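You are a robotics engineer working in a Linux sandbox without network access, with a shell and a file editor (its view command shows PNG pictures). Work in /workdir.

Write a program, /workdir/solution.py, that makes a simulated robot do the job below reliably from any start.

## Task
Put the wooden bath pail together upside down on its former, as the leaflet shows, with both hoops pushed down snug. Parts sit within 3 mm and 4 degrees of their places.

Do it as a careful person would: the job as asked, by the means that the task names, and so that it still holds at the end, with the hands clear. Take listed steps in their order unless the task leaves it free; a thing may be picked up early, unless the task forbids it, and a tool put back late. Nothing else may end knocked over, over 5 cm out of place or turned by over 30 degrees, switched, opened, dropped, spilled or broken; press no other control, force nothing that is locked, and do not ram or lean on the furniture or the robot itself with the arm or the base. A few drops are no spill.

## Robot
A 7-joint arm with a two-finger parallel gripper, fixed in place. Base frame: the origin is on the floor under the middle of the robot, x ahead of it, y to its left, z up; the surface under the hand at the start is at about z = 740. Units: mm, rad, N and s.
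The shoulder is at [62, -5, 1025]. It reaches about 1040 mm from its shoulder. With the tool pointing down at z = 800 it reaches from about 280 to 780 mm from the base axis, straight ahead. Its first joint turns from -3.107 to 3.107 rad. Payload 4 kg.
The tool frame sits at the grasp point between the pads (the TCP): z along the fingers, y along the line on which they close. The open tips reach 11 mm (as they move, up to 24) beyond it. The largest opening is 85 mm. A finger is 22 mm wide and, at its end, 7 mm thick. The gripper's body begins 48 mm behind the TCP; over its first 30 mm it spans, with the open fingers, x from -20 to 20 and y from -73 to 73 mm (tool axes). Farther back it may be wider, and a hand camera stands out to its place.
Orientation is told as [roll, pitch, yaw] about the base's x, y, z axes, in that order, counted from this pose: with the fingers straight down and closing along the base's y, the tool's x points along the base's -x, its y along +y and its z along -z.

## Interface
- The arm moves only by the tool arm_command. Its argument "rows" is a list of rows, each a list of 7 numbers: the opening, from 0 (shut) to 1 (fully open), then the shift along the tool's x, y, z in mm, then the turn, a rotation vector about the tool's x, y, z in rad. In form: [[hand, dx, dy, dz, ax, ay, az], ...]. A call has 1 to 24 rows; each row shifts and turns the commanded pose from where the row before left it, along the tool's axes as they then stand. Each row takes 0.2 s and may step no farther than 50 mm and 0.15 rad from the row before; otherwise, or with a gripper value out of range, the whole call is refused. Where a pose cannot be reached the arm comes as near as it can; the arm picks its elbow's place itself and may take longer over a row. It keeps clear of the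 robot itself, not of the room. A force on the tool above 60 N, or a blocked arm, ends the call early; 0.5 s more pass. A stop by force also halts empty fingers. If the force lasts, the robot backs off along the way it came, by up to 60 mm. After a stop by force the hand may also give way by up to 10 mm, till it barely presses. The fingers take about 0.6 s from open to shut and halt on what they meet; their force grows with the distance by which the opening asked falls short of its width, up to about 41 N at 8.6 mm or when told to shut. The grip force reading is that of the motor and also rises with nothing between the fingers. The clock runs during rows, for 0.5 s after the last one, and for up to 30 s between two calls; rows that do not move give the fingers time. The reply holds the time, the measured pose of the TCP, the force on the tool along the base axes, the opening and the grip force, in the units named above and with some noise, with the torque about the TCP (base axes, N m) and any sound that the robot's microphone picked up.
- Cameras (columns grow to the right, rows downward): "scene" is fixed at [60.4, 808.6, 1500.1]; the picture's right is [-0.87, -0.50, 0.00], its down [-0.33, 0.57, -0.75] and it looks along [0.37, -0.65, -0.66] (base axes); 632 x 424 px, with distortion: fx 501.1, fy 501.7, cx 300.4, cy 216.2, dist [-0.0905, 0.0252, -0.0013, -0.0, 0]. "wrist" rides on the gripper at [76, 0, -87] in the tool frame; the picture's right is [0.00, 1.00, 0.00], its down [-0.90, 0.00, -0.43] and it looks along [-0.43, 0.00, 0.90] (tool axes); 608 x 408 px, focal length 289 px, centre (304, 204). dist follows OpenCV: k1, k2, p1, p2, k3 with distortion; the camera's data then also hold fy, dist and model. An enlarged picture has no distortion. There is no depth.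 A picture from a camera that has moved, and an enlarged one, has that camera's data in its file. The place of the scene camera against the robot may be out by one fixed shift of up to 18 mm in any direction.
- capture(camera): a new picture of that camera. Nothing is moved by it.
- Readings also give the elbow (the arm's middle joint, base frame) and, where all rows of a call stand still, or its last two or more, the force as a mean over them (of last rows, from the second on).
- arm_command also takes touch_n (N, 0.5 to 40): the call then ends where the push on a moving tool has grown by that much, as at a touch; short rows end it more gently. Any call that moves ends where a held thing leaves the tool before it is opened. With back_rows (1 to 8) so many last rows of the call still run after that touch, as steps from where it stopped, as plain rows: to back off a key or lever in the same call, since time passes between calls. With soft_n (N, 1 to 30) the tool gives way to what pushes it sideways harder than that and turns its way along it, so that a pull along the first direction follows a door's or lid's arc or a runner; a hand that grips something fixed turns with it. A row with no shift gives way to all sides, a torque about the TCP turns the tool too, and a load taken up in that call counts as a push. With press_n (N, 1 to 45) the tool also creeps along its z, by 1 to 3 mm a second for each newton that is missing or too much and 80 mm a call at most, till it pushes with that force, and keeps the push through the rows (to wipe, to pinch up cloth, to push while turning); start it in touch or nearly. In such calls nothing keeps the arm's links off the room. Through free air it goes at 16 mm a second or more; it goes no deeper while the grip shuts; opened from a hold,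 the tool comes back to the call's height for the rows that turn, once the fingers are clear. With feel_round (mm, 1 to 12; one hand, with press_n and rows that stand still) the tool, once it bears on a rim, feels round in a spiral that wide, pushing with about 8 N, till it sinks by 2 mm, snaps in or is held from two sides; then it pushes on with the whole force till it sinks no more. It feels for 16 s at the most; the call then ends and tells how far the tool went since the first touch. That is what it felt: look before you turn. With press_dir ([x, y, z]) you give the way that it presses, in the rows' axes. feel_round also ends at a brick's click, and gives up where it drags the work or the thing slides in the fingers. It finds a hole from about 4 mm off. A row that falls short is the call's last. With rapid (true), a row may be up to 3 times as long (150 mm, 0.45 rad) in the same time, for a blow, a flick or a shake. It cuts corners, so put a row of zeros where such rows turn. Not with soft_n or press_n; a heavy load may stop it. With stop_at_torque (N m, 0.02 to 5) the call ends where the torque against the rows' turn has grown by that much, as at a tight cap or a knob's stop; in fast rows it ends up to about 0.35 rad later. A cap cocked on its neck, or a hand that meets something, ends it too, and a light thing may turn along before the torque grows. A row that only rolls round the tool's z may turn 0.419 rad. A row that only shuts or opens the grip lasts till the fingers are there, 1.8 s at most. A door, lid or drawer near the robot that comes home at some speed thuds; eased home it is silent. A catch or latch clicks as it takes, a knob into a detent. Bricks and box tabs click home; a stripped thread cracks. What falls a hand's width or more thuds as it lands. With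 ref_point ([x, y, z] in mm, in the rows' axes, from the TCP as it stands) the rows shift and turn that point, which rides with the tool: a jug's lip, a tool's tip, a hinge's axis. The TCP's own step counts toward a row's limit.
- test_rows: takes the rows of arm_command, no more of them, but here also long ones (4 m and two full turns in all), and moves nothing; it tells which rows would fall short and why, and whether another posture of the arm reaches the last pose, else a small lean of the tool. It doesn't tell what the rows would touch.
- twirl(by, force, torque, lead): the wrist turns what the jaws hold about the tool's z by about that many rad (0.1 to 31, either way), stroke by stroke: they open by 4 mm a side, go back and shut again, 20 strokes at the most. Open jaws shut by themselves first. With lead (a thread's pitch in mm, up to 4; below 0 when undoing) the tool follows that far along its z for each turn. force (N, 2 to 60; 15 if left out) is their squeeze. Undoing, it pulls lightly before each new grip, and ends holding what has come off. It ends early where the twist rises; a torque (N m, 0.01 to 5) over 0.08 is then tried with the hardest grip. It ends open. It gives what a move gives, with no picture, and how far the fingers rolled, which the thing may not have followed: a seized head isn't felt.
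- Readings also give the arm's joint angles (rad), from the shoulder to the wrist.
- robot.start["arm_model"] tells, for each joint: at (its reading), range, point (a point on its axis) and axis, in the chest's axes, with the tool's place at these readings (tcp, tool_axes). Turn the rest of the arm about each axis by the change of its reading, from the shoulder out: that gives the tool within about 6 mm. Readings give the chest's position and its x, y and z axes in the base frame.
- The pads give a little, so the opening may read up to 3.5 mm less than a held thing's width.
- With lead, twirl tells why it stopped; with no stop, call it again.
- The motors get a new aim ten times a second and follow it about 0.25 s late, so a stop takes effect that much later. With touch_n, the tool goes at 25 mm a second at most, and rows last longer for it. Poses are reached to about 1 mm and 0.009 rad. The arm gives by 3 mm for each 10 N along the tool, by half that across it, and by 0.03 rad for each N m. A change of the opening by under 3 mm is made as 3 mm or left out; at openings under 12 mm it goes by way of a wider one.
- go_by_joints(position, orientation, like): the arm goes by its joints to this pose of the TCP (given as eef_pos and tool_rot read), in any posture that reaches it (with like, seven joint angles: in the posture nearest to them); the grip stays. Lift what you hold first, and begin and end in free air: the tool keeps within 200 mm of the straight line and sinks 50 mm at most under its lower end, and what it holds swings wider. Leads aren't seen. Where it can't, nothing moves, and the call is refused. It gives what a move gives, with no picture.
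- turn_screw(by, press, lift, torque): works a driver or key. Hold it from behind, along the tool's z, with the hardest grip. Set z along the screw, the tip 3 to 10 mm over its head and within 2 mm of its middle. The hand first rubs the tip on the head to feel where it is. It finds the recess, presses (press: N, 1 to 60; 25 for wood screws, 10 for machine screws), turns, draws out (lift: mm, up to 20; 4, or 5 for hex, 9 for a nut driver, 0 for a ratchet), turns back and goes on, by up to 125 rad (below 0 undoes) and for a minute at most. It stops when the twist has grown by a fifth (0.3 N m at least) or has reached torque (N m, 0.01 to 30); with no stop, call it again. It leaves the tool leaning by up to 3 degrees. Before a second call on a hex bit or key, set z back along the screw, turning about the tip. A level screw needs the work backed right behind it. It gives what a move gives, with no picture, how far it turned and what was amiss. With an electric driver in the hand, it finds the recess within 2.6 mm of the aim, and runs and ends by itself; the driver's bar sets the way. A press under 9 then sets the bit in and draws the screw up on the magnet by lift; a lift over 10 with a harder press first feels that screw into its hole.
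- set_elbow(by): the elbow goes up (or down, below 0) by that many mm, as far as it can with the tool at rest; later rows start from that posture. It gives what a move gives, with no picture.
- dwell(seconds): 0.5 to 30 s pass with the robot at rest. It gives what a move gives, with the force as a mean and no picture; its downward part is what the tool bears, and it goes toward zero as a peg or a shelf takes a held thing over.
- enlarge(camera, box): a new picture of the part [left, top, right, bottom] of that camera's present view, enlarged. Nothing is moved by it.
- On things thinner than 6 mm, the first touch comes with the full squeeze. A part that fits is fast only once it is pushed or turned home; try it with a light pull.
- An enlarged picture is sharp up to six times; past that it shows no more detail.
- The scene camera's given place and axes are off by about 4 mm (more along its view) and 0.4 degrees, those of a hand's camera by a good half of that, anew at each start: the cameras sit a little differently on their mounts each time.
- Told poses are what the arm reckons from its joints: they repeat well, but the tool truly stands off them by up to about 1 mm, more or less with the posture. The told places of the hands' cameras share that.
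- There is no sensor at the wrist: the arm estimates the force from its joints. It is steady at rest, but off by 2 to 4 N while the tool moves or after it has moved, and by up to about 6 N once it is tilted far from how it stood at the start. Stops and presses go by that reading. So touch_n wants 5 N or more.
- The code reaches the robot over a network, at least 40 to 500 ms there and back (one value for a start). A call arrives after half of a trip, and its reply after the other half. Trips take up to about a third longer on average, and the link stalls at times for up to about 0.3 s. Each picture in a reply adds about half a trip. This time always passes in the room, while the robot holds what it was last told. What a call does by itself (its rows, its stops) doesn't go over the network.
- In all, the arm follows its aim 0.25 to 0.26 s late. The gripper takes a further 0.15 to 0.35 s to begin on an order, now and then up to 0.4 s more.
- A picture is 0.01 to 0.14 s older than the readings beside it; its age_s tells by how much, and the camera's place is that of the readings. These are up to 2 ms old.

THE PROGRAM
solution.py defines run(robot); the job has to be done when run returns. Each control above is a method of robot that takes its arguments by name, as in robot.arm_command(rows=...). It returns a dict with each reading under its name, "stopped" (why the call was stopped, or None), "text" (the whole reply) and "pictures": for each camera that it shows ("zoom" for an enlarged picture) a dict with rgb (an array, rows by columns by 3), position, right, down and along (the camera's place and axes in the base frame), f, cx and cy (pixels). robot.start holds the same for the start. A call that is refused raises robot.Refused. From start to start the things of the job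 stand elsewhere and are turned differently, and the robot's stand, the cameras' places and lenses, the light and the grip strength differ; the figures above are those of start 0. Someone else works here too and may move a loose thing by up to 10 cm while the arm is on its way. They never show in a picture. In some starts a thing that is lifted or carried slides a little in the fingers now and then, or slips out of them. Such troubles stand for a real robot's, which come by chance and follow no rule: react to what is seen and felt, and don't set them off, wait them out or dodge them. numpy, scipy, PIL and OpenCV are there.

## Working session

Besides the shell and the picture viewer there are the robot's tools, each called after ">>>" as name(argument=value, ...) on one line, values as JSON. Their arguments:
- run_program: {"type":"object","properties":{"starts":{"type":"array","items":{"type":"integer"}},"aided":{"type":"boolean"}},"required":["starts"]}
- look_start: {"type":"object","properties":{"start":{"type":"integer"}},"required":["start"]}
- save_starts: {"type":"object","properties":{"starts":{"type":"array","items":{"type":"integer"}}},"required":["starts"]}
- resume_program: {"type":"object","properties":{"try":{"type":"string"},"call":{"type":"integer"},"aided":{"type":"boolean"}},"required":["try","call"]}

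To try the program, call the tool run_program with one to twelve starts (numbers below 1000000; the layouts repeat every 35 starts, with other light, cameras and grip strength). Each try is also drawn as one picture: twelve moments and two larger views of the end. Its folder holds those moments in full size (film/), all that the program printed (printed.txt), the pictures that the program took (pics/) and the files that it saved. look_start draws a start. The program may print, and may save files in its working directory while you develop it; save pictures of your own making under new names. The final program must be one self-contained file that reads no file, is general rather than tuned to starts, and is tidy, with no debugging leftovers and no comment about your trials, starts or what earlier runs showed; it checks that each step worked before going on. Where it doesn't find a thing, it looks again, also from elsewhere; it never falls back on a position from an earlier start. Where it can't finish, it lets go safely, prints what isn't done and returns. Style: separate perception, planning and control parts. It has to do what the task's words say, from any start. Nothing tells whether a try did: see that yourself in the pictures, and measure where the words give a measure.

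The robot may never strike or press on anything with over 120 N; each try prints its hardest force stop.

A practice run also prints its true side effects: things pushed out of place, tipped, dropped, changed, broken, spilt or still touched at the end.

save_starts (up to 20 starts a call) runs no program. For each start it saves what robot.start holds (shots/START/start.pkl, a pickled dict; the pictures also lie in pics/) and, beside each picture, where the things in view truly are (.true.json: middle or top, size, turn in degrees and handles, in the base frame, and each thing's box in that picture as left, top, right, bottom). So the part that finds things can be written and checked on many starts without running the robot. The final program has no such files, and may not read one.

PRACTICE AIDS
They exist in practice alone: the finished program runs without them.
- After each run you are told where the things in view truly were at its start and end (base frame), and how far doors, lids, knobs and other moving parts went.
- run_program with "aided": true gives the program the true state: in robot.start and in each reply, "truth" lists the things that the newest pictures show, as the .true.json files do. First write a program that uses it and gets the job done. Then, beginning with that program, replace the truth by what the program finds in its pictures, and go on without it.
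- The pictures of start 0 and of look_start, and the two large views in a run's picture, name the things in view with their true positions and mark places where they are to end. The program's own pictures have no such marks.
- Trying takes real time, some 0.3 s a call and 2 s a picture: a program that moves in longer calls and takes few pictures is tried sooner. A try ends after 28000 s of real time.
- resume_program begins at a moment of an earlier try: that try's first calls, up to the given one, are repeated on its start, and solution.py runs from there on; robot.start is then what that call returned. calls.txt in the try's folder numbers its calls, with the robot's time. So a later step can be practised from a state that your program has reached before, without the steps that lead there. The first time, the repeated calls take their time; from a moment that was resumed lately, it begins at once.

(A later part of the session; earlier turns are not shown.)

>>> run_program(starts=[1050,1052,1054,1058,1061,1064,1065,1066,1072,1078,1083,1084])

```text
start 1050: the program ran to its end; ended at 713 s after 417 calls; force stops 0; side effects: none; picture: runs/050_start1050/film.png
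truly, at the start (base frame, mm): pail former middle [470.0, 60.0, 789.0], turned -96.0 degrees; pail bottom middle [429.0, -194.0, 791.0], turned -91.0 degrees; pail stave middle [371.0, 489.0, 796.0], turned -173.0 degrees; pail stave middle [378.0, 426.0, 796.0], turned -173.0 degrees; pail stave middle [386.0, 364.0, 796.0], turned -173.0 degrees; pail stave middle [393.0, 301.0, 796.0], turned -173.0 degrees; pail stave middle [401.0, 239.0, 796.0], turned -173.0 degrees; pail stave middle [430.0, 496.0, 796.0], turned -173.0 degrees; pail stave middle [438.0, 434.0, 796.0], turned -173.0 degrees; pail stave middle [490.0, 470.0, 752.0], turned 112.0 degrees; pail stave middle [453.0, 308.0, 796.0], turned -173.0 degrees; pail stave middle [460.0, 246.0, 796.0], turned -173.0 degrees; thin copper hoop middle [591.0, 348.0, 752.0], turned -83.0 degrees; broad copper hoop middle [609.0, -287.0, 756.0], turned -158.0 degrees; hoop board middle [513.0, -240.0, 763.0], turned -91.0 degrees; stave rack middle [521.0, 380.0, 758.0], turned -83.0 degrees
truly, at the end (base frame, mm): pail former middle [470.0, 60.0, 789.0], turned -96.0 degrees; pail bottom middle [471.0, 60.0, 843.0], turned -90.0 degrees; pail stave middle [398.0, 29.0, 808.0], turned -157.0 degrees; pail stave middle [419.0, 120.0, 808.0], turned 131.0 degrees; pail stave middle [511.0, 128.0, 808.0], turned 59.0 degrees; pail stave middle [543.0, 91.0, 808.0], turned 23.0 degrees; pail stave middle [523.0, 1.0, 808.0], turned -48.0 degrees; pail stave middle [394.0, 78.0, 808.0], turned 167.0 degrees; pail stave middle [463.0, 138.0, 808.0], turned 95.0 degrees; pail stave middle [430.0, -8.0, 808.0], turned -121.0 degrees; pail stave middle [547.0, 43.0, 808.0], turned -13.0 degrees; pail stave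 middle [478.0, -18.0, 808.0], turned -85.0 degrees; thin copper hoop middle [470.0, 60.0, 784.0], turned -53.0 degrees; broad copper hoop middle [470.0, 60.0, 831.0], turned -158.0 degrees; hoop board middle [513.0, -240.0, 763.0], turned -91.0 degrees
The pail is together.
t 713 calls 417 pics 112 cpu 40

start 1052: the program ran to its end; ended at 874 s after 435 calls; force stops 0; side effects: none; picture: runs/050_start1052/film.png
truly, at the start (base frame, mm): pail former middle [469.0, 17.0, 789.0], turned -96.0 degrees; pail bottom middle [481.0, -232.0, 791.0], turned -87.0 degrees; pail stave middle [412.0, 444.0, 796.0], turned -176.0 degrees; pail stave middle [416.0, 381.0, 796.0], turned -176.0 degrees; pail stave middle [420.0, 318.0, 796.0], turned -176.0 degrees; pail stave middle [424.0, 255.0, 796.0], turned -176.0 degrees; pail stave middle [428.0, 193.0, 796.0], turned -176.0 degrees; pail stave middle [472.0, 448.0, 796.0], turned -176.0 degrees; pail stave middle [476.0, 385.0, 796.0], turned -176.0 degrees; pail stave middle [552.0, 416.0, 752.0], turned 31.0 degrees; pail stave middle [484.0, 259.0, 796.0], turned -176.0 degrees; pail stave middle [488.0, 196.0, 796.0], turned -176.0 degrees; thin copper hoop middle [624.0, 291.0, 752.0], turned -86.0 degrees; broad copper hoop middle [667.0, -327.0, 756.0], turned 142.0 degrees; hoop board middle [568.0, -273.0, 763.0], turned -87.0 degrees
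truly, at the end (base frame, mm): pail former middle [469.0, 17.0, 789.0], turned -96.0 degrees; pail bottom middle [469.0, 17.0, 843.0], turned -65.0 degrees; pail stave middle [397.0, -16.0, 808.0], turned -156.0 degrees; pail stave middle [417.0, 76.0, 808.0], turned 131.0 degrees; pail stave middle [509.0, 85.0, 808.0], turned 60.0 degrees; pail stave middle [541.0, 49.0, 808.0], turned 24.0 degrees; pail stave middle [522.0, -42.0, 808.0], turned -48.0 degrees; pail stave middle [392.0, 33.0, 808.0], turned 168.0 degrees; pail stave middle [462.0, 95.0, 808.0], turned 95.0 degrees; pail stave middle [430.0, -51.0, 808.0], turned -120.0 degrees; pail stave middle [546.0, 0.0, 808.0], turned -12.0 degrees; pail stave middle [477.0, -61.0, 808.0], turned -84.0 degrees; thin copper hoop middle [469.0, 17.0, 784.0], turned -96.0 degrees; broad copper hoop middle [469.0, 17.0, 832.0], turned -128.0 degrees; stave rack middle [556.0, 327.0, 758.0], turned -86.0 degrees; hoop board middle [568.0, -273.0, 763.0], turned -87.0 degrees
The pail is together.
t 874 calls 435 pics 120 cpu 50

start 1054: the program ran to its end; ended at 1012 s after 453 calls; force stops 0; side effects: none; picture: runs/050_start1054/film.png
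truly, at the start (base frame, mm): pail former middle [614.0, 114.0, 789.0], turned -97.0 degrees; pail bottom middle [531.0, -140.0, 791.0], turned -90.0 degrees; pail stave middle [473.0, 550.0, 796.0], turned 178.0 degrees; pail stave middle [471.0, 487.0, 796.0], turned 178.0 degrees; pail stave middle [469.0, 424.0, 796.0], turned 178.0 degrees; pail stave middle [467.0, 361.0, 796.0], turned 178.0 degrees; pail stave middle [465.0, 298.0, 796.0], turned 178.0 degrees; pail stave middle [533.0, 548.0, 796.0], turned 178.0 degrees; pail stave middle [606.0, 517.0, 752.0], turned -110.0 degrees; pail stave middle [529.0, 422.0, 796.0], turned 178.0 degrees; pail stave middle [527.0, 359.0, 796.0], turned 178.0 degrees; pail stave middle [525.0, 296.0, 796.0], turned 178.0 degrees; thin copper hoop middle [670.0, 378.0, 752.0], turned -92.0 degrees; broad copper hoop middle [718.0, -208.0, 756.0], turned 126.0 degrees; hoop board middle [615.0, -185.0, 763.0], turned -90.0 degrees
truly, at the end (base frame, mm): pail former middle [614.0, 114.0, 789.0], turned -97.0 degrees; pail bottom middle [614.0, 113.0, 843.0], turned -80.0 degrees; pail stave middle [542.0, 83.0, 808.0], turned -157.0 degrees; pail stave middle [563.0, 173.0, 808.0], turned 131.0 degrees; pail stave middle [608.0, 192.0, 808.0], turned 95.0 degrees; pail stave middle [687.0, 144.0, 808.0], turned 23.0 degrees; pail stave middle [666.0, 54.0, 808.0], turned -49.0 degrees; pail stave middle [538.0, 132.0, 808.0], turned 167.0 degrees; pail stave middle [574.0, 46.0, 808.0], turned -121.0 degrees; pail stave middle [655.0, 181.0, 808.0], turned 59.0 degrees; pail stave middle [691.0, 95.0, 808.0], turned -13.0 degrees; pail stave middle [621.0, 35.0, 808.0], turned -85.0 degrees; thin copper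 hoop middle [614.0, 114.0, 784.0], turned -144.0 degrees; broad copper hoop middle [614.0, 114.0, 832.0], turned -154.0 degrees; hoop board middle [615.0, -185.0, 763.0], turned -90.0 degrees; stave rack middle [605.0, 420.0, 758.0], turned -92.0 degrees
The pail is together.
t 1012 calls 453 pics 130 cpu 69

start 1058: the program ran to its end; ended at 741 s after 412 calls; force stops 0; side effects: none; picture: runs/050_start1058/film.png
truly, at the start (base frame, mm): pail former middle [535.0, 98.0, 789.0], turned -2.0 degrees; pail bottom middle [470.0, -120.0, 791.0], turned -90.0 degrees; pail stave middle [417.0, 539.0, 796.0], turned -177.0 degrees; pail stave middle [421.0, 476.0, 796.0], turned -177.0 degrees; pail stave middle [425.0, 413.0, 796.0], turned -177.0 degrees; pail stave middle [429.0, 350.0, 796.0], turned -177.0 degrees; pail stave middle [432.0, 287.0, 796.0], turned -177.0 degrees; pail stave middle [477.0, 543.0, 796.0], turned -177.0 degrees; pail stave middle [481.0, 480.0, 796.0], turned -177.0 degrees; pail stave middle [547.0, 521.0, 752.0], turned -11.0 degrees; pail stave middle [489.0, 354.0, 796.0], turned -177.0 degrees; pail stave middle [492.0, 291.0, 796.0], turned -177.0 degrees; thin copper hoop middle [629.0, 385.0, 752.0], turned -87.0 degrees; broad copper hoop middle [650.0, -257.0, 756.0], turned 119.0 degrees; stave rack middle [561.0, 421.0, 758.0], turned -87.0 degrees
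truly, at the end (base frame, mm): pail former middle [535.0, 98.0, 789.0], turned -2.0 degrees; pail bottom middle [535.0, 99.0, 843.0], turned -69.0 degrees; pail stave middle [462.0, 68.0, 808.0], turned -158.0 degrees; pail stave middle [484.0, 159.0, 808.0], turned 130.0 degrees; pail stave middle [577.0, 165.0, 808.0], turned 58.0 degrees; pail stave middle [608.0, 128.0, 808.0], turned 22.0 degrees; pail stave middle [586.0, 38.0, 808.0], turned -50.0 degrees; pail stave middle [458.0, 117.0, 808.0], turned 166.0 degrees; pail stave middle [530.0, 177.0, 808.0], turned 94.0 degrees; pail stave middle [493.0, 31.0, 808.0], turned -122.0 degrees; pail stave middle [611.0, 79.0, 808.0], turned -14.0 degrees; pail stave middle [541.0, 20.0, 808.0], turned -86.0 degrees; thin copper hoop middle [535.0, 98.0, 784.0], turned -176.0 degrees; broad copper hoop middle [535.0, 98.0, 833.0], turned 99.0 degrees; stave rack middle [561.0, 421.0, 758.0], turned -87.0 degrees; hoop board middle [555.0, -165.0, 763.0], turned -90.0 degrees
The pail is together.
t 741 calls 412 pics 112 cpu 39

start 1061: the program ran to its end; ended at 951 s after 461 calls; force stops 0; side effects: none; picture: runs/050_start1061/film.png
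truly, at the start (base frame, mm): pail former middle [626.0, 11.0, 789.0], turned -84.0 degrees; pail bottom middle [545.0, -257.0, 791.0], turned -82.0 degrees; pail stave middle [477.0, 452.0, 796.0], turned 177.0 degrees; pail stave middle [474.0, 389.0, 796.0], turned 177.0 degrees; pail stave middle [472.0, 326.0, 796.0], turned 177.0 degrees; pail stave middle [469.0, 263.0, 796.0], turned 177.0 degrees; pail stave middle [466.0, 200.0, 796.0], turned 177.0 degrees; pail stave middle [617.0, 424.0, 752.0], turned -5.0 degrees; pail stave middle [534.0, 386.0, 796.0], turned 177.0 degrees; pail stave middle [532.0, 323.0, 796.0], turned 177.0 degrees; pail stave middle [529.0, 260.0, 796.0], turned 177.0 degrees; pail stave middle [526.0, 197.0, 796.0], turned 177.0 degrees; thin copper hoop middle [663.0, 263.0, 752.0], turned -176.0 degrees; broad copper hoop middle [722.0, -250.0, 756.0], turned -163.0 degrees; stave rack middle [608.0, 320.0, 758.0], turned -93.0 degrees
truly, at the end (base frame, mm): pail former middle [626.0, 11.0, 789.0], turned -84.0 degrees; pail bottom middle [626.0, 11.0, 843.0], turned -62.0 degrees; pail stave middle [554.0, -20.0, 808.0], turned -157.0 degrees; pail stave middle [549.0, 28.0, 808.0], turned 167.0 degrees; pail stave middle [619.0, 89.0, 808.0], turned 95.0 degrees; pail stave middle [699.0, 42.0, 808.0], turned 23.0 degrees; pail stave middle [678.0, -48.0, 808.0], turned -48.0 degrees; pail stave middle [585.0, -57.0, 808.0], turned -121.0 degrees; pail stave middle [574.0, 70.0, 808.0], turned 131.0 degrees; pail stave middle [666.0, 78.0, 808.0], turned 59.0 degrees; pail stave middle [703.0, -7.0, 808.0], turned -13.0 degrees; pail stave middle [633.0, -68.0, 808.0], turned -85.0 degrees; thin copper hoop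 middle [626.0, 11.0, 784.0], turned 125.0 degrees; broad copper hoop middle [626.0, 11.0, 832.0], turned 177.0 degrees; stave rack middle [608.0, 320.0, 758.0], turned -93.0 degrees; hoop board middle [635.0, -290.0, 763.0], turned -82.0 degrees
The pail is together.
t 950 calls 461 pics 135 cpu 65

start 1064: the program ran to its end; ended at 775 s after 424 calls; force stops 0; side effects: none; picture: runs/050_start1064/film.png
truly, at the start (base frame, mm): pail former middle [517.0, 111.0, 789.0], turned -97.0 degrees; pail bottom middle [452.0, -141.0, 791.0], turned -97.0 degrees; pail stave middle [361.0, 536.0, 796.0], turned -172.0 degrees; pail stave middle [369.0, 473.0, 796.0], turned -172.0 degrees; pail stave middle [377.0, 411.0, 796.0], turned -172.0 degrees; pail stave middle [385.0, 348.0, 796.0], turned -172.0 degrees; pail stave middle [394.0, 286.0, 796.0], turned -172.0 degrees; pail stave middle [420.0, 544.0, 796.0], turned -172.0 degrees; pail stave middle [428.0, 481.0, 796.0], turned -172.0 degrees; pail stave middle [437.0, 419.0, 796.0], turned -172.0 degrees; pail stave middle [445.0, 356.0, 796.0], turned -172.0 degrees; pail stave middle [453.0, 294.0, 796.0], turned -172.0 degrees; thin copper hoop middle [601.0, 424.0, 752.0], turned -24.0 degrees; broad copper hoop middle [648.0, -251.0, 756.0], turned -30.0 degrees; hoop board middle [530.0, -196.0, 763.0], turned -97.0 degrees; bath pail leaflet middle [857.0, 116.0, 873.0], turned -84.0 degrees
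truly, at the end (base frame, mm): pail former middle [517.0, 111.0, 789.0], turned -97.0 degrees; pail bottom middle [517.0, 111.0, 843.0], turned -88.0 degrees; pail stave middle [476.0, 44.0, 808.0], turned -121.0 degrees; pail stave middle [440.0, 130.0, 808.0], turned 167.0 degrees; pail stave middle [510.0, 190.0, 808.0], turned 95.0 degrees; pail stave middle [589.0, 142.0, 808.0], turned 23.0 degrees; pail stave middle [569.0, 52.0, 808.0], turned -49.0 degrees; pail stave middle [444.0, 81.0, 808.0], turned -158.0 degrees; pail stave middle [465.0, 171.0, 808.0], turned 131.0 degrees; pail stave middle [557.0, 179.0, 808.0], turned 59.0 degrees; pail stave middle [594.0, 94.0, 808.0], turned -13.0 degrees; pail stave middle [524.0, 33.0, 808.0], turned -85.0 degrees; thin copper hoop middle [517.0, 111.0, 784.0], turned -62.0 degrees; broad copper hoop middle [517.0, 111.0, 832.0], turned -5.0 degrees; hoop board middle [530.0, -196.0, 763.0], turned -97.0 degrees; stave rack middle [512.0, 429.0, 758.0], turned -82.0 degrees
The pail is together.
t 775 calls 424 pics 125 cpu 49

start 1065: the program ran to its end; ended at 855 s after 491 calls; force stops 0; side effects: none; picture: runs/050_start1065/film.png
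truly, at the start (base frame, mm): pail former middle [668.0, 59.0, 789.0], turned -84.0 degrees; pail bottom middle [576.0, -177.0, 791.0], turned -93.0 degrees; pail stave middle [500.0, 485.0, 796.0], turned -173.0 degrees; pail stave middle [507.0, 423.0, 796.0], turned -173.0 degrees; pail stave middle [515.0, 360.0, 796.0], turned -173.0 degrees; pail stave middle [522.0, 298.0, 796.0], turned -173.0 degrees; pail stave middle [530.0, 235.0, 796.0], turned -173.0 degrees; pail stave middle [559.0, 493.0, 796.0], turned -173.0 degrees; pail stave middle [617.0, 511.0, 752.0], turned -108.0 degrees; pail stave middle [575.0, 367.0, 796.0], turned -173.0 degrees; pail stave middle [582.0, 305.0, 796.0], turned -173.0 degrees; pail stave middle [590.0, 242.0, 796.0], turned -173.0 degrees; thin copper hoop middle [726.0, 356.0, 752.0], turned 15.0 degrees; broad copper hoop middle [790.0, -311.0, 755.0], turned 83.0 degrees
truly, at the end (base frame, mm): pail former middle [668.0, 59.0, 789.0], turned -84.0 degrees; pail bottom middle [668.0, 59.0, 843.0], turned -73.0 degrees; pail stave middle [595.0, 29.0, 808.0], turned -158.0 degrees; pail stave middle [617.0, 119.0, 808.0], turned 130.0 degrees; pail stave middle [662.0, 138.0, 808.0], turned 95.0 degrees; pail stave middle [741.0, 90.0, 808.0], turned 23.0 degrees; pail stave middle [720.0, 0.0, 808.0], turned -49.0 degrees; pail stave middle [592.0, 78.0, 808.0], turned 166.0 degrees; pail stave middle [627.0, -8.0, 808.0], turned -122.0 degrees; pail stave middle [709.0, 126.0, 808.0], turned 59.0 degrees; pail stave middle [745.0, 41.0, 808.0], turned -13.0 degrees; pail stave middle [675.0, -19.0, 808.0], turned -85.0 degrees; thin copper hoop middle [668.0, 59.0, 784.0], turned 5.0 degrees; broad copper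 hoop middle [668.0, 59.0, 832.0], turned 162.0 degrees; hoop board middle [658.0, -227.0, 763.0], turned -93.0 degrees; stave rack middle [650.0, 376.0, 758.0], turned -83.0 degrees
The pail is together.
t 855 calls 491 pics 143 cpu 50

start 1066: the program ran to its end; ended at 1519 s after 797 calls; force stops 0; side effects: none; picture: runs/050_start1066/film.png
truly, at the start (base frame, mm): pail former middle [670.0, 15.0, 789.0], turned -84.0 degrees; pail bottom middle [568.0, -220.0, 791.0], turned -95.0 degrees; pail stave middle [509.0, 435.0, 796.0], turned 180.0 degrees; pail stave middle [509.0, 372.0, 796.0], turned 180.0 degrees; pail stave middle [659.0, 469.0, 749.0], turned 128.0 degrees; pail stave middle [508.0, 246.0, 796.0], turned 180.0 degrees; pail stave middle [508.0, 183.0, 796.0], turned 180.0 degrees; pail stave middle [569.0, 435.0, 796.0], turned 180.0 degrees; pail stave middle [569.0, 372.0, 796.0], turned 180.0 degrees; pail stave middle [569.0, 309.0, 796.0], turned 180.0 degrees; pail stave middle [568.0, 246.0, 796.0], turned 180.0 degrees; pail stave middle [568.0, 183.0, 796.0], turned 180.0 degrees; thin copper hoop middle [732.0, 355.0, 752.0], turned 89.0 degrees; broad copper hoop middle [751.0, -357.0, 756.0], turned -13.0 degrees
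truly, at the end (base frame, mm): pail former middle [670.0, 15.0, 789.0], turned -84.0 degrees; pail bottom middle [670.0, 15.0, 843.0], turned -75.0 degrees; pail stave middle [678.0, 94.0, 808.0], turned 84.0 degrees; pail stave middle [747.0, 31.0, 808.0], turned 12.0 degrees; pail stave middle [592.0, -1.0, 808.0], turned -168.0 degrees; pail stave middle [617.0, -43.0, 808.0], turned -132.0 degrees; pail stave middle [630.0, 83.0, 808.0], turned 120.0 degrees; pail stave middle [722.0, 74.0, 808.0], turned 48.0 degrees; pail stave middle [741.0, -17.0, 808.0], turned -24.0 degrees; pail stave middle [709.0, -53.0, 808.0], turned -60.0 degrees; pail stave middle [598.0, 47.0, 808.0], turned 156.0 degrees; pail stave middle [661.0, -63.0, 808.0], turned -96.0 degrees; thin copper hoop middle [670.0, 15.0, 784.0], turned 49.0 degrees; broad copper hoop middle [670.0, 15.0, 832.0], turned 67.0 degrees; hoop board middle [649.0, -272.0, 763.0], turned -95.0 degrees; stave rack middle [645.0, 308.0, 758.0], turned -90.0 degrees
The pail is together.
t 1519 calls 797 pics 257 cpu 161

start 1072: the program ran to its end; ended at 945 s after 510 calls; force stops 0; side effects: none; picture: runs/050_start1072/film.png
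truly, at the start (base frame, mm): pail former middle [519.0, 65.0, 789.0], turned 11.0 degrees; pail bottom middle [474.0, -209.0, 791.0], turned -81.0 degrees; pail stave middle [418.0, 497.0, 796.0], turned -178.0 degrees; pail stave middle [420.0, 434.0, 796.0], turned -178.0 degrees; pail stave middle [565.0, 508.0, 752.0], turned -85.0 degrees; pail stave middle [423.0, 308.0, 796.0], turned -178.0 degrees; pail stave middle [425.0, 245.0, 796.0], turned -178.0 degrees; pail stave middle [478.0, 499.0, 796.0], turned -178.0 degrees; pail stave middle [480.0, 436.0, 796.0], turned -178.0 degrees; pail stave middle [481.0, 373.0, 796.0], turned -178.0 degrees; pail stave middle [483.0, 310.0, 796.0], turned -178.0 degrees; pail stave middle [485.0, 247.0, 796.0], turned -178.0 degrees; thin copper hoop middle [625.0, 337.0, 752.0], turned -88.0 degrees; broad copper hoop middle [651.0, -301.0, 756.0], turned 91.0 degrees; hoop board middle [565.0, -240.0, 763.0], turned -81.0 degrees
truly, at the end (base frame, mm): pail former middle [519.0, 65.0, 789.0], turned 11.0 degrees; pail bottom middle [519.0, 65.0, 843.0], turned -80.0 degrees; pail stave middle [442.0, 83.0, 808.0], turned 167.0 degrees; pail stave middle [512.0, 143.0, 808.0], turned 95.0 degrees; pail stave middle [478.0, -2.0, 808.0], turned -121.0 degrees; pail stave middle [591.0, 96.0, 808.0], turned 23.0 degrees; pail stave middle [570.0, 5.0, 809.0], turned -50.0 degrees; pail stave middle [467.0, 124.0, 808.0], turned 131.0 degrees; pail stave middle [559.0, 133.0, 808.0], turned 59.0 degrees; pail stave middle [446.0, 34.0, 808.0], turned -157.0 degrees; pail stave middle [596.0, 47.0, 809.0], turned -13.0 degrees; pail stave middle [526.0, -14.0, 809.0], turned -85.0 degrees; thin copper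 hoop middle [519.0, 65.0, 784.0], turned -165.0 degrees; broad copper hoop middle [519.0, 65.0, 832.0], turned -168.0 degrees; hoop board middle [565.0, -240.0, 763.0], turned -81.0 degrees; stave rack middle [558.0, 376.0, 758.0], turned -88.0 degrees
The pail is together.
t 945 calls 510 pics 145 cpu 71

start 1078: the program ran to its end; ended at 831 s after 413 calls; force stops 0; side effects: none; picture: runs/050_start1078/film.png
truly, at the start (base frame, mm): pail former middle [581.0, 2.0, 789.0], turned -94.0 degrees; pail bottom middle [519.0, -249.0, 791.0], turned -89.0 degrees; pail stave middle [455.0, 424.0, 796.0], turned -175.0 degrees; pail stave middle [593.0, 449.0, 752.0], turned 88.0 degrees; pail stave middle [465.0, 298.0, 796.0], turned -175.0 degrees; pail stave middle [471.0, 235.0, 796.0], turned -175.0 degrees; pail stave middle [476.0, 172.0, 796.0], turned -175.0 degrees; pail stave middle [515.0, 429.0, 796.0], turned -175.0 degrees; pail stave middle [520.0, 366.0, 796.0], turned -175.0 degrees; pail stave middle [525.0, 303.0, 796.0], turned -175.0 degrees; pail stave middle [530.0, 240.0, 796.0], turned -175.0 degrees; pail stave middle [536.0, 178.0, 796.0], turned -175.0 degrees; thin copper hoop middle [719.0, 338.0, 752.0], turned -74.0 degrees; broad copper hoop middle [699.0, -363.0, 756.0], turned -134.0 degrees; stave rack middle [601.0, 309.0, 758.0], turned -85.0 degrees
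truly, at the end (base frame, mm): pail former middle [581.0, 2.0, 789.0], turned -94.0 degrees; pail bottom middle [581.0, 2.0, 843.0], turned -79.0 degrees; pail stave middle [504.0, -17.0, 808.0], turned -166.0 degrees; pail stave middle [529.0, -58.0, 808.0], turned -130.0 degrees; pail stave middle [587.0, 80.0, 809.0], turned 85.0 degrees; pail stave middle [657.0, 20.0, 808.0], turned 14.0 degrees; pail stave middle [622.0, -66.0, 808.0], turned -58.0 degrees; pail stave middle [508.0, 32.0, 808.0], turned 157.0 degrees; pail stave middle [539.0, 69.0, 808.0], turned 122.0 degrees; pail stave middle [632.0, 62.0, 808.0], turned 49.0 degrees; pail stave middle [653.0, -29.0, 808.0], turned -23.0 degrees; pail stave middle [574.0, -77.0, 808.0], turned -95.0 degrees; thin copper hoop middle [581.0, 2.0, 784.0], turned -63.0 degrees; broad copper hoop middle [581.0, 2.0, 831.0], turned -34.0 degrees; stave rack middle [601.0, 309.0, 758.0], turned -85.0 degrees; bath pail leaflet middle [986.0, 11.0, 873.0], turned -84.0 degrees
The pail is together.
t 831 calls 413 pics 112 cpu 41

start 1083: the program ran to its end; ended at 1058 s after 504 calls; force stops 0; side effects: none; picture: runs/050_start1083/film.png
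truly, at the start (base frame, mm): pail former middle [480.0, 3.0, 789.0], turned -95.0 degrees; pail bottom middle [408.0, -234.0, 791.0], turned -91.0 degrees; pail stave middle [383.0, 444.0, 796.0], turned -178.0 degrees; pail stave middle [385.0, 381.0, 796.0], turned -178.0 degrees; pail stave middle [387.0, 318.0, 796.0], turned -178.0 degrees; pail stave middle [389.0, 256.0, 796.0], turned -178.0 degrees; pail stave middle [587.0, 417.0, 752.0], turned 152.0 degrees; pail stave middle [512.0, 348.0, 761.0], turned 134.0 degrees; pail stave middle [517.0, 394.0, 766.0], turned 105.0 degrees; pail stave middle [447.0, 320.0, 796.0], turned -178.0 degrees; pail stave middle [449.0, 257.0, 796.0], turned -178.0 degrees; pail stave middle [451.0, 195.0, 796.0], turned -178.0 degrees; thin copper hoop middle [590.0, 285.0, 752.0], turned -88.0 degrees; broad copper hoop middle [628.0, -306.0, 756.0], turned -80.0 degrees; hoop board middle [492.0, -280.0, 763.0], turned -91.0 degrees
truly, at the end (base frame, mm): pail former middle [480.0, 3.0, 789.0], turned -95.0 degrees; pail bottom middle [480.0, 3.0, 843.0], turned -81.0 degrees; pail stave middle [440.0, 71.0, 808.0], turned 120.0 degrees; pail stave middle [488.0, 81.0, 808.0], turned 85.0 degrees; pail stave middle [532.0, 62.0, 808.0], turned 48.0 degrees; pail stave middle [552.0, -28.0, 808.0], turned -23.0 degrees; pail stave middle [428.0, -57.0, 808.0], turned -131.0 degrees; pail stave middle [403.0, -15.0, 808.0], turned -167.0 degrees; pail stave middle [408.0, 35.0, 808.0], turned 156.0 degrees; pail stave middle [557.0, 20.0, 808.0], turned 13.0 degrees; pail stave middle [521.0, -65.0, 808.0], turned -59.0 degrees; pail stave middle [473.0, -76.0, 808.0], turned -95.0 degrees; thin copper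 hoop middle [480.0, 3.0, 784.0], turned -128.0 degrees; broad copper hoop middle [480.0, 3.0, 832.0], turned -70.0 degrees; hoop board middle [492.0, -280.0, 763.0], turned -91.0 degrees
The pail is together.
t 1058 calls 504 pics 138 cpu 73

start 1084: the program ran to its end; ended at 829 s after 467 calls; force stops 0; side effects: none; picture: runs/050_start1084/film.png
truly, at the start (base frame, mm): pail former middle [487.0, 107.0, 789.0], turned -96.0 degrees; pail bottom middle [403.0, -136.0, 791.0], turned -89.0 degrees; pail stave middle [369.0, 536.0, 796.0], turned 180.0 degrees; pail stave middle [369.0, 473.0, 796.0], turned 180.0 degrees; pail stave middle [509.0, 552.0, 752.0], turned -47.0 degrees; pail stave middle [369.0, 347.0, 796.0], turned 180.0 degrees; pail stave middle [369.0, 284.0, 796.0], turned 180.0 degrees; pail stave middle [429.0, 536.0, 796.0], turned 180.0 degrees; pail stave middle [429.0, 473.0, 796.0], turned 180.0 degrees; pail stave middle [429.0, 410.0, 796.0], turned 180.0 degrees; pail stave middle [429.0, 347.0, 796.0], turned 180.0 degrees; pail stave middle [429.0, 284.0, 796.0], turned 180.0 degrees; thin copper hoop middle [613.0, 382.0, 752.0], turned -122.0 degrees; broad copper hoop middle [568.0, -254.0, 756.0], turned -162.0 degrees; hoop board middle [489.0, -180.0, 763.0], turned -89.0 degrees; stave rack middle [505.0, 410.0, 758.0], turned -90.0 degrees
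truly, at the end (base frame, mm): pail former middle [487.0, 107.0, 789.0], turned -96.0 degrees; pail bottom middle [488.0, 107.0, 843.0], turned -80.0 degrees; pail stave middle [410.0, 91.0, 808.0], turned -168.0 degrees; pail stave middle [448.0, 175.0, 808.0], turned 120.0 degrees; pail stave middle [435.0, 48.0, 808.0], turned -132.0 degrees; pail stave middle [565.0, 123.0, 808.0], turned 12.0 degrees; pail stave middle [527.0, 38.0, 808.0], turned -60.0 degrees; pail stave middle [416.0, 139.0, 808.0], turned 156.0 degrees; pail stave middle [496.0, 185.0, 808.0], turned 84.0 degrees; pail stave middle [540.0, 165.0, 808.0], turned 48.0 degrees; pail stave middle [559.0, 74.0, 808.0], turned -24.0 degrees; pail stave middle [479.0, 28.0, 808.0], turned -96.0 degrees; thin copper hoop middle [487.0, 107.0, 783.0], turned -82.0 degrees; broad copper hoop middle [487.0, 107.0, 832.0], turned -152.0 degrees; hoop board middle [489.0, -180.0, 763.0], turned -89.0 degrees; stave rack middle [505.0, 410.0, 758.0], turned -90.0 degrees
The pail is together.
t 829 calls 467 pics 131 cpu 63
```

```bash
cd /workdir && ls && grep -h -c SETBACK runs/050_*/trace.txt; grep SETBACK runs/050_*/trace.txt | cut -c1-220; awk 'length>120' src/*.py; wc -l src/*.py
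```

```text
build.sh
dev
montage.py
old
pics
runs
shots
solution.py
src
src_a
src_v1
src_v10
src_v11
src_v12
src_v2
src_v3
src_v4
src_v5
src_v6
src_v7
src_v8
src_v9
start0
trace.txt
v
0
0
0
0
0
0
2
6
1
0
0
0
runs/050_start1065/trace.txt:490   SETBACK fell short
runs/050_start1065/trace.txt:598   SETBACK the jaws missed the thin hoop
runs/050_start1066/trace.txt:239   SETBACK the stave slipped out of the fingers
runs/050_start1066/trace.txt:283   SETBACK the stave slipped out of the fingers
runs/050_start1066/trace.txt:490   SETBACK the stave slipped out of the fingers
runs/050_start1066/trace.txt:679   SETBACK the stave slipped out of the fingers
runs/050_start1066/trace.txt:989   SETBACK the stave is not where it was
runs/050_start1066/trace.txt:1272   SETBACK the thin hoop slipped out of the fingers
runs/050_start1072/trace.txt:335   SETBACK the stave slipped out of the fingers
   257 src/a_base.py
    83 src/b_kit.py
   219 src/c_see.py
   438 src/d_find.py
   115 src/e_kin.py
   530 src/f_plan.py
   260 src/g_arm.py
   483 src/h_job.py
  2385 total
```

```bash
cd /workdir && cat src/h_job.py
```

```text
# =============================================================================================
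# The job: keeping track of the things
# =============================================================================================

TABLE_MIDDLE, TABLE_HALF = np.array([580.0, 80.0]), np.array([280.0, 560.0])    # where things are sought


def need(plan, what):
    if plan is None:
        raise Setback(f"there is no way to {what}")
    return plan


class Watch:
    """Takes pictures, and keeps the world up to date with what they show."""

    def __init__(self, hand, world):
        self.hand, self.world = hand, world
        self.overviews = 0
        self.searches = 0       # for staves, one after another
        self.unfound = 0        # how many staves the last search left missing
        self.fresh = []         # the staves that have just been seen from close by
        self.doubts = []        # places where staves may no longer be as believed
        self.surprised = False  # whether something was not where it was believed to be, since the boards were checked

    missing = property(lambda self: STAVES - len(self.world.all(STAVE)))

    def doubt(self, place):
        self.doubts = [other for other in self.doubts if np.hypot(*(other - place)[:2]) > 60] + [place]

    def overview(self):
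        """Views of the whole table, from other places each time."""
        aside = 70 * heading(2.4 * self.overviews) * (self.overviews > 0)
        self.overviews += 1
        spots = sorted([(560, 320, 750), (560, -170, 750)], key=lambda spot: abs(spot[1] - self.hand.arm.pose.p[1]))
        return [view for spot in spots for view in self.hand.look(spot + aside, 330, 480, 2, deg(16))]

    def survey(self):
        """Finds the former, the boards, the bottom and the hoops anywhere on the table."""
        world, views = self.world, self.overview()
        former = find_former(views, TABLE_MIDDLE, TABLE_HALF)
        if former.support > 0.2:
            close = self.hand.look(former.pose.apply(60 * Z), 112, 290, 5)
            former = fit(former, close + views, ON_TOP_ROUND, (9, *FAR, 0.7), calibrate=True)
            world.align_with_ridges(grain_of(former, close))
        found = [former]
        for shape in (RACK, TRAY):
            found.append(find_board(shape, views, TABLE_MIDDLE, TABLE_HALF, found))
        for thing, sure in zip(found, (SURE_FORMER, SURE_BOARD, SURE_BOARD)):
            if thing.support < sure:
                self.hand.camera.error = Pose()
                raise Setback(f"the {thing.shape.name} is not found")
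        world.things = found
        self.hand.camera.board_hue = hue_of(world.all(RACK, TRAY), views)
        self.seek_rounds(views)

    def seek_rounds(self, views):
        """Finds those of the bottom and the hoops that are not on the former, from views of the whole table."""
        world = self.world
        placed = [thing.shape for thing in world.things if world.radius(thing) < 60]
        shapes = [shape for shape in (BOTTOM, *HOOP_SEATS) if shape not in placed]
        for shape, thing in [(shape, self.seek_round(shape, views, TABLE_MIDDLE, TABLE_HALF)) for shape in shapes]:
            if thing is None or thing.support < SURE_ROUND:
                self.locate(shape)

    def check_boards(self):
        """Notes it if the former or a board has been moved; what was on a board is then sought anew."""
        self.surprised = False
        world, views = self.world, self.overview()
        self.check_former(views)
        boards = world.all(RACK, TRAY)
        for board in boards:
            others = [thing for thing in world.all(FORMER, RACK, TRAY) if thing is not board]
            seen = world.put(find_board_again(board, views, others, far=True))
            if board.shape is TRAY and (pedestal := world.one(PEDESTAL)):
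                pedestal.pose = pedestal.pose.shifted(seen.pose.p - board.pose.p)
        if any(world.one(board.shape).pose.gap(board.pose)[0] > 4 for board in boards):
            world.forget(*world.loose())
            self.seek_rounds(views)

    def check_former(self, views):
        """Notes where the former stands, and seeks it if the views do not show it where it was."""
        world, former = self.world, self.world.one(FORMER)
        whole = len(world.seated()) == STAVES
        guess = Thing(PAIL if whole else FORMER, former.pose)
        others = world.but(former, *(world.all(STAVE) if whole else ()))
        seen = fit(guess, views, (1.5, 1.5, *ON_TOP_ROUND[2:]), FAR[2:], others)
        if seen.support < SURE_FORMER or seen.pose.gap(former.pose)[0] > 3:
            views = self.hand.look(former.pose.apply(40 * Z), 210, 380, 3)
            seen = best_of([fit(guess, views, ON_TOP_ROUND, FAR, others), find_former(views, former.pose.p[:2], 130)])
            if seen.support < SURE_FORMER:
                raise Setback("the former is not found")
        else:
            seen.pose = former.pose.towards(seen.pose, np.interp(seen.support, (0.38, 0.55), (0, 1)))
        shift = world.off_centre(seen)
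        world.shift_former(shift)
        if np.linalg.norm(shift) > 3 and world.in_groove() and not world.hooped():
            self.doubt(seen.pose.p)
            raise Setback("the former has been moved with staves on it")

    def seek_round(self, shape, views, middle, half):
        """Notes the bottom or a hoop if the views show it."""
        world = self.world
        world.forget(world.one(shape))
        thing = find_round(shape, views, middle, half, world.things)
        return world.put(thing) if thing.support > 0.3 else None

    def inspect(self, shape):
        """The bottom or a hoop, seen from close by where it was believed to be or near there; or None."""
        world = self.world
        for _ in range(2):
            thing = world.one(shape)
            if thing:
                views = self.hand.look(thing.pose.p + 10 * Z, 115, 290, 3)
                seen = fit_round(thing, views, world.but(thing))
                if seen.support > SURE_ROUND:
                    return world.put(seen)
                self.surprised = True
                self.seek_round(shape, views, thing.pose.p[:2], 110)
        world.forget(world.one(shape))
        return None

    def areas(self):
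        """Yields views of the whole table, then of its parts from closer by, with their middle and half size."""
        yield self.overview(), TABLE_MIDDLE, TABLE_HALF
        for thing in self.world.all(FORMER, RACK, TRAY):
            yield self.hand.look(thing.pose.p, 230, 400, 3, deg(24)), thing.pose.p[:2], 200

    def locate(self, shape):
        """The bottom or a hoop, seen from close by; it is sought farther off if it is not where it was."""
        areas = self.areas()
        while not (thing := self.inspect(shape)):
            self.seek_round(shape, *need(next(areas, None), f"find the {shape.name}"))
        return thing

    def gauge(self, *shapes):
        """Measures from the side how these hoops sit on the pail."""
        world = self.world
        views = self.hand.look(world.on_former(0, 0, 50).p, 100, 270, 3, deg(50), (0.85, 1))
        self.check_former(views)
        for shape in shapes:
            hoop = find_on_pail(shape, views, world.one(FORMER))
            if hoop.support < SURE_ROUND:
                self.locate(shape)
                raise Setback(f"the {shape.name} is not round the staves")
            world.put(hoop)
        return views

    def review(self, middle, radius, count=3, guesses=()):
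        """Checks the staves about a place against new views, and looks for those that are missing."""
        world = self.world
        views = self.hand.look((*middle[:2], 775), radius + 50, 230 + radius, count, deg(24))

        def near(thing, more=0):
            return np.linalg.norm((thing.pose.p - middle)[:2]) < radius + more

        rack = world.one(RACK)
        if near(rack, 160):
            world.put(find_board_again(rack, views, world.but(rack)))
        for stave in filter(near, world.all(STAVE)):
            world.forget(stave)
            seen = find_again(stave, views, world.things)
            if seen:
                world.put(seen)
            else:
                self.surprised = True
        if self.missing and near(world.one(FORMER), STAVE_RADIUS):
            guesses = [*guesses, *filter(near, guess_on_former(views, world))]
        if self.missing:
            world.things += find_staves(views, middle[:2], radius, self.missing, world.obstacles(), guesses)
        world.align()
        self.fresh = list(filter(near, world.all(STAVE))) if radius < 100 else []

    def search_staves(self):
        """Looks for missing staves: on the rack, then all over the table, then at its parts from closer by."""
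        world, rack = self.world, self.world.one(RACK)
        self.searches += 1
        if self.missing > 2:
            racked = [Thing(STAVE, rack.pose @ place) for place in RACK_PLACES]
            self.review(rack.pose.apply((-20, -50, 0)), 200, 4, racked)
        if self.missing:
            views, others = self.overview(), world.obstacles()
            for guess in find_staves(views, TABLE_MIDDLE, TABLE_HALF, self.missing, others, (), LIKELY_STAVE):
                if self.missing:
                    self.review(guess.pose.p, 65, 3, [guess])
        spots = [TABLE_MIDDLE + TABLE_HALF * [x, y] for x in (-0.5, 0.3) for y in (-0.4, 0, 0.4, 0.8)]
        spots.sort(key=lambda spot: np.linalg.norm(spot - rack.pose.p[:2]))
        for spot in [world.one(FORMER).pose.p[:2], *spots]:
            if self.missing:
                self.review(np.r_[spot, TABLE_Z], 150, 4)
        self.unfound = self.missing

    def confirm(self, thing):
        """From the hand's place over the thing: by how much it lies off where it was believed to be."""
        view = self.hand.picture(thing.pose.apply(thing.shape.skin))
        slack = (2, 2, 0.3, 0.02, 0.02, 0.04) if thing.shape is STAVE else (1, 1, 0.2, 0.003, 0.003, 1e-5)
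        seen = fit(thing, [view], slack, FAR[2:], self.world.but(thing))
        distance, turn = seen.pose.gap(thing.pose)
        if seen.support < 0.35 or distance > 3.5 or turn > deg(5):
            raise Setback(f"the {thing.shape.name} is not where it was")
        return seen.pose @ thing.pose.inv()

    def check_load(self, over_former):
        """Sees how the held thing sits in the fingers, and where the former is if the hand is over that."""
        hand, held = self.hand, self.hand.held
        view = hand.picture(held.pose.apply(held.shape.skin))
        seen = find_in_hand(held, view, self.world.things)
        if seen.support < SURE_HELD[held.shape]:
            raise Setback(f"the {held.shape.name} is not seen in the fingers")
        hand.load.thing = seen.at(view.tool.inv() @ seen.pose)
        if over_former:
            view = hand.picture(self.world.one(FORMER).pose.apply(FORMER.skin))
            view.load = [seen]
            self.check_former([view])

    def check_seat(self, stave):
        """From the hand's place over a stave that was just put in the groove, and from a step to the side:
        whether it stands at its place."""
        world, hand = self.world, self.hand
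        views = [hand.picture(stave.pose.apply(STAVE.skin))]
        aside = hand.arm.aim.shifted(75 * stave.pose.x)
        if not hand.planner.reachable([Way([aside, aside])]):
            aside = hand.arm.aim.shifted(-60 * stave.pose.x)
        hand.move((FAST, aside), (FAST, aside))
        views.append(hand.picture(stave.pose.apply(STAVE.skin)))
        others = world.but(stave)
        stave = world.put(judged(fit(stave, views, (3, 3, 3, 0.06, 0.06, 0.06), FAR[2:], others), views, others), stave)
        return stave.support > 0.6 and stave in world.seated().values()


# =============================================================================================
# The job: its steps and their order
# =============================================================================================

MOST_STEPS, MOST_SETBACKS, MOST_SEARCHES = 160, 30, 3


class Job:
    """Does the next step that is still open, as long as there is one."""

    def __init__(self, robot):
        self.world = World()
        self.hand = Hand(robot, self.world)
        self.arm, self.planner, self.watch = self.hand.arm, self.hand.planner, Watch(self.hand, self.world)
        self.ring_seen = False      # whether all the staves have been looked over on the former
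        self.pushes = dict.fromkeys(HOOP_SEATS, 0)

    def pick(self, thing, grip):
        self.arm.opening = grip.opening
        self.hand.travel(grip.way)
        self.hand.take(thing, grip, self.watch.confirm(thing))

    def carry(self, plan, early=3.5):
        """Brings the load along the way that plan gives for its pose in the tool, after a look at it from
        the way's first pose."""
        hand, load = self.hand, self.hand.load
        purpose = f"set the {load.thing.shape.name} down"
        for _ in range(3):
            hand.travel(need(plan(load.thing.pose), purpose))
            self.watch.check_load(self.world.radius(hand.held) < BESIDE_FORMER)
            way = need(plan(load.thing.pose), purpose)
            if way.poses[0].gap(self.arm.aim)[0] < 25:
                break
        hand.travel(way)
        hand.descend(way, early)
        return way

    def take_round(self, shape):
        world, thing = self.world, self.watch.locate(shape)
        if self.watch.surprised or (self.on_top(thing) if shape is BOTTOM else world.round_staves(thing)):
            return
        if shape is BOTTOM and not world.one(PEDESTAL):
            world.put(Thing(PEDESTAL, Pose(thing.pose.p)))
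        grips = bottom_grips(world, thing) if shape is BOTTOM else hoop_grips(thing)
        grip = next(self.planner.free_grips(grips, world.obstacles(thing)), None)
        self.pick(thing, need(grip, f"take the {shape.name}"))

    # The bottom

    def on_top(self, bottom):
        return abs(self.world.height(bottom) - FORMER_TOP) < 4 and self.world.radius(bottom) < 70

    def lay_bottom(self):
        world, hand = self.world, self.hand
        way = self.carry(lambda held: self.planner.first_free(
            bottom_ways(world, held), hand_points(22), world.obstacles(), 0.3))
        world.put(hand.held)
        hand.release(22, self.arm.aim.shifted(-35 * way.goal.z))
        self.watch.locate(BOTTOM)

    def centre_bottom(self):
        world, hand = self.world, self.hand
        bottom = world.one(BOTTOM)
        way = need(self.planner.first_free(centring_ways(world, bottom), hand_points(40), world.obstacles(bottom), 1.0),
                   "centre the bottom")
        self.arm.opening = 40
        hand.travel(way)
        self.watch.confirm(bottom)
        hand.descend(way)
        back = way.goal.towards(way.poses[1], 0.6)
        hand.move((SLOW, back), (STEADY, hand.raised(back)))
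        world.put(bottom.at(bottom.pose.shifted(-world.off_centre(bottom))))
        self.watch.locate(BOTTOM)

    # The staves

    def move_stave(self):
        """Picks up the handiest stave, or drags one that cannot be gripped where it lies."""
        choice = self.planner.next_stave()
        if choice is None:
            self.world.forget(*self.world.loose())
        stave, plan = need(choice, "take a stave")
        if stave.pose.z[2] < 0.995 and stave not in self.watch.fresh:
            self.watch.review(stave.pose.p, 65)
            return
        self.watch.fresh, self.watch.searches, self.ring_seen = [], 0, False
        if isinstance(plan, Grip):
            self.pick(stave, plan)
        else:
            self.drag(stave, plan)

    def drag(self, stave, way):
        arm, hand = self.arm, self.hand
        _, near, touch, end = way.poses
        self.planner.drags.append((stave.pose.p, end.p - touch.p))
        arm.opening = 12
        hand.travel(way)
        self.watch.confirm(stave)
        hand.move((STEADY, near))
        hand.ease_to(touch.shifted(-1.5 * Z))
        arm.move((SLOW, arm.aim.shifted(end.p - touch.p)), press_n=8, press_dir=(-Z @ touch.R).tolist())
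        arm.aim = arm.pose
        hand.move((STEADY, hand.raised(arm.aim)))
        self.world.put(stave.at(stave.pose.shifted(end.p - touch.p)), stave)
        self.watch.review(end.p, 85)

    def set_stave_down(self):
        world, hand, load = self.world, self.hand, self.hand.load
        way = self.carry(lambda held: self.planner.setting_down(held, load.grip.opening, not self.watch.doubts), 8)
        placed = hand.held
        if world.radius(placed) > 90:
            if placed.pose.z[2] < 0.9:
                self.planner.mishaps.append(load.grip.way.goal)
            world.put(placed)
            hand.release(load.grip.opening, way.goal.shifted(-45 * way.goal.z))
            self.watch.review(placed.pose.p, 50)
            return
        if self.arm.pose.p[2] > way.goal.p[2] + 2.2:
            self.watch.check_load(False)
            placed = hand.held
            if world.height(placed) > 52:
                raise Setback("the stave has not gone down into the groove")
        placed = world.put(placed.at(placed.pose.shifted(Z * (50 - world.height(placed)))))
        hand.release(15, way.goal.shifted(-24 * way.goal.z))
        self.arm.opening = 45
        hand.move((STEADY, way.goal.shifted(75 * Z)), (STEADY, way.goal.shifted(75 * Z)))
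        if not self.watch.check_seat(placed):
            self.planner.mishaps.append(way.goal)
            self.watch.review(placed.pose.p, 65)

    def search_staves(self):
        self.watch.search_staves()
        if self.watch.missing and not self.world.loose():
            raise Setback("a stave is not found")

    def look_ring_over(self):
        self.watch.review(self.world.one(FORMER).pose.p, 100, 4)
        self.ring_seen = True

    # The hoops

    def lay_hoop(self):
        world, hand, shape = self.world, self.hand, self.hand.load.thing.shape
        self.carry(lambda held: self.planner.first_free(
            hoop_ways(world, held), hand_points(14), world.obstacles(*world.all(STAVE)), 0.3))
        world.put(Thing(shape, world.on_former(0, 0, HOOP_SEATS[shape])))
        hand.release(14, self.arm.aim.shifted(20 * Z))
        self.pushes[shape] = 0

    def push_hoop(self, shape):
        """Pushes the hoop down at three places, the highest first; harder each time that it is needed."""
        world, hand = self.world, self.hand
        if not self.pushes[shape]:
            self.watch.gauge(shape)
        hoop = world.one(shape)
        self.pushes[shape] += 1
        top = min(world.height(hoop), HOOP_SEATS[shape]) + shape.bounds[1][2] - self.pushes[shape]
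        others = world.obstacles(hoop, *world.all(STAVE))
        self.arm.opening = 0
        for angle in bearing(hoop.pose.z) + deg([180, 60, 300]):
            way = need(self.planner.first_free(pushing_ways(world, hoop, angle, top), hand_points(0), others, 0.3),
                       f"push the {shape.name} down")
            hand.travel(way)
            hand.descend(Way(way.poses[:-1]))
            hand.ease_to(way.goal, min(8 + 6 * self.pushes[shape], 30))
            hand.move((2 * SLOW, way.poses[1]), (STEADY, way.poses[0]))
        self.watch.gauge(*(shape for shape, pushes in self.pushes.items() if pushes))
        if not self.snug(shape):
            raise Setback(f"the {shape.name} is not down yet")

    def snug(self, shape):
        hoop = self.world.one(shape)
        return (self.pushes[shape] and self.world.height(hoop) < HOOP_SEATS[shape] + 1.5
                and angle_between(hoop.pose.z, Z) < deg(2))

    # Deciding

    def next_step(self):
        """What is still to do, and the action that goes towards it if there is one; None once the pail is done."""
        world, watch, load = self.world, self.watch, self.hand.load
        if not world.things:
            return "finding the parts", watch.survey
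        if load and load.setbacks > 2:
            return f"the {load.thing.shape.name}", self.put_back
        if load:
            shape = load.thing.shape
            return f"the {shape.name}", {BOTTOM: self.lay_bottom, STAVE: self.set_stave_down}.get(shape, self.lay_hoop)
        if watch.surprised:
            return "finding the parts", watch.check_boards
        if watch.doubts:
            return "the staves", lambda: watch.review(watch.doubts.pop(), 130)
        watch.unfound = min(watch.unfound, watch.missing)
        if watch.missing > watch.unfound or watch.missing and not world.loose():
            return "the staves", self.search_staves if watch.searches < MOST_SEARCHES else None
        bottom = world.one(BOTTOM)
        if bottom is None or not self.on_top(bottom):
            return "the bottom", lambda: self.take_round(BOTTOM)
        if world.radius(bottom) > 1.2 and not world.seated():
            return "the bottom", self.centre_bottom
        if world.loose():
            return "the staves", self.move_stave
        if not self.ring_seen:
            return "the staves", self.look_ring_over
        for shape in HOOP_SEATS:
            hoop = world.one(shape)
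            if hoop is None or not world.round_staves(hoop):
                return f"the {shape.name}", lambda: self.take_round(shape)
            if not self.snug(shape):
                return f"the {shape.name}", lambda: self.push_hoop(shape)
        return None

    def put_back(self):
        self.watch.doubt(self.hand.load.origin.p)
        self.hand.put_back()

    def recover(self):
        """Backs off to free air after a setback, and notes that things may have moved about there."""
        arm, hand = self.arm, self.hand
        self.planner.mishaps.append(hand.goal)
        if hand.load:
            hand.load.setbacks += 1
        if self.world.things and not self.ring_seen and (not hand.load or hand.load.thing.shape is STAVE):
            self.watch.doubt(arm.aim.p)
        self.watch.surprised = bool(self.world.things)
        self.ring_seen = self.ring_seen and (self.world.hooped() or bool(hand.load))
        back = arm.aim if hand.load else arm.aim.shifted(-20 * arm.aim.z)
        arm.move((2 * SLOW, back), (STEADY, hand.raised(back)))
        arm.untwist()

    def run(self):
        setbacks = 0
        self.arm.untwist()
        for _ in range(MOST_STEPS):
            step = self.next_step()
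            if step is None or step[1] is None or setbacks == MOST_SETBACKS:
                break
            try:
                step[1]()
            except Setback as setback:
                print(f"Setback with {step[0]}: {setback}")
                setbacks += 1
                self.recover()
        if self.hand.load:
            with suppress(Setback):
                self.hand.put_back()
        self.arm.move((STEADY, self.hand.raised(self.arm.aim).shifted(40 * Z)))
        print("The pail is together." if step is None else f"Not done: {step[0]} and what comes after.")


def run(robot):
    Job(robot).run()
```

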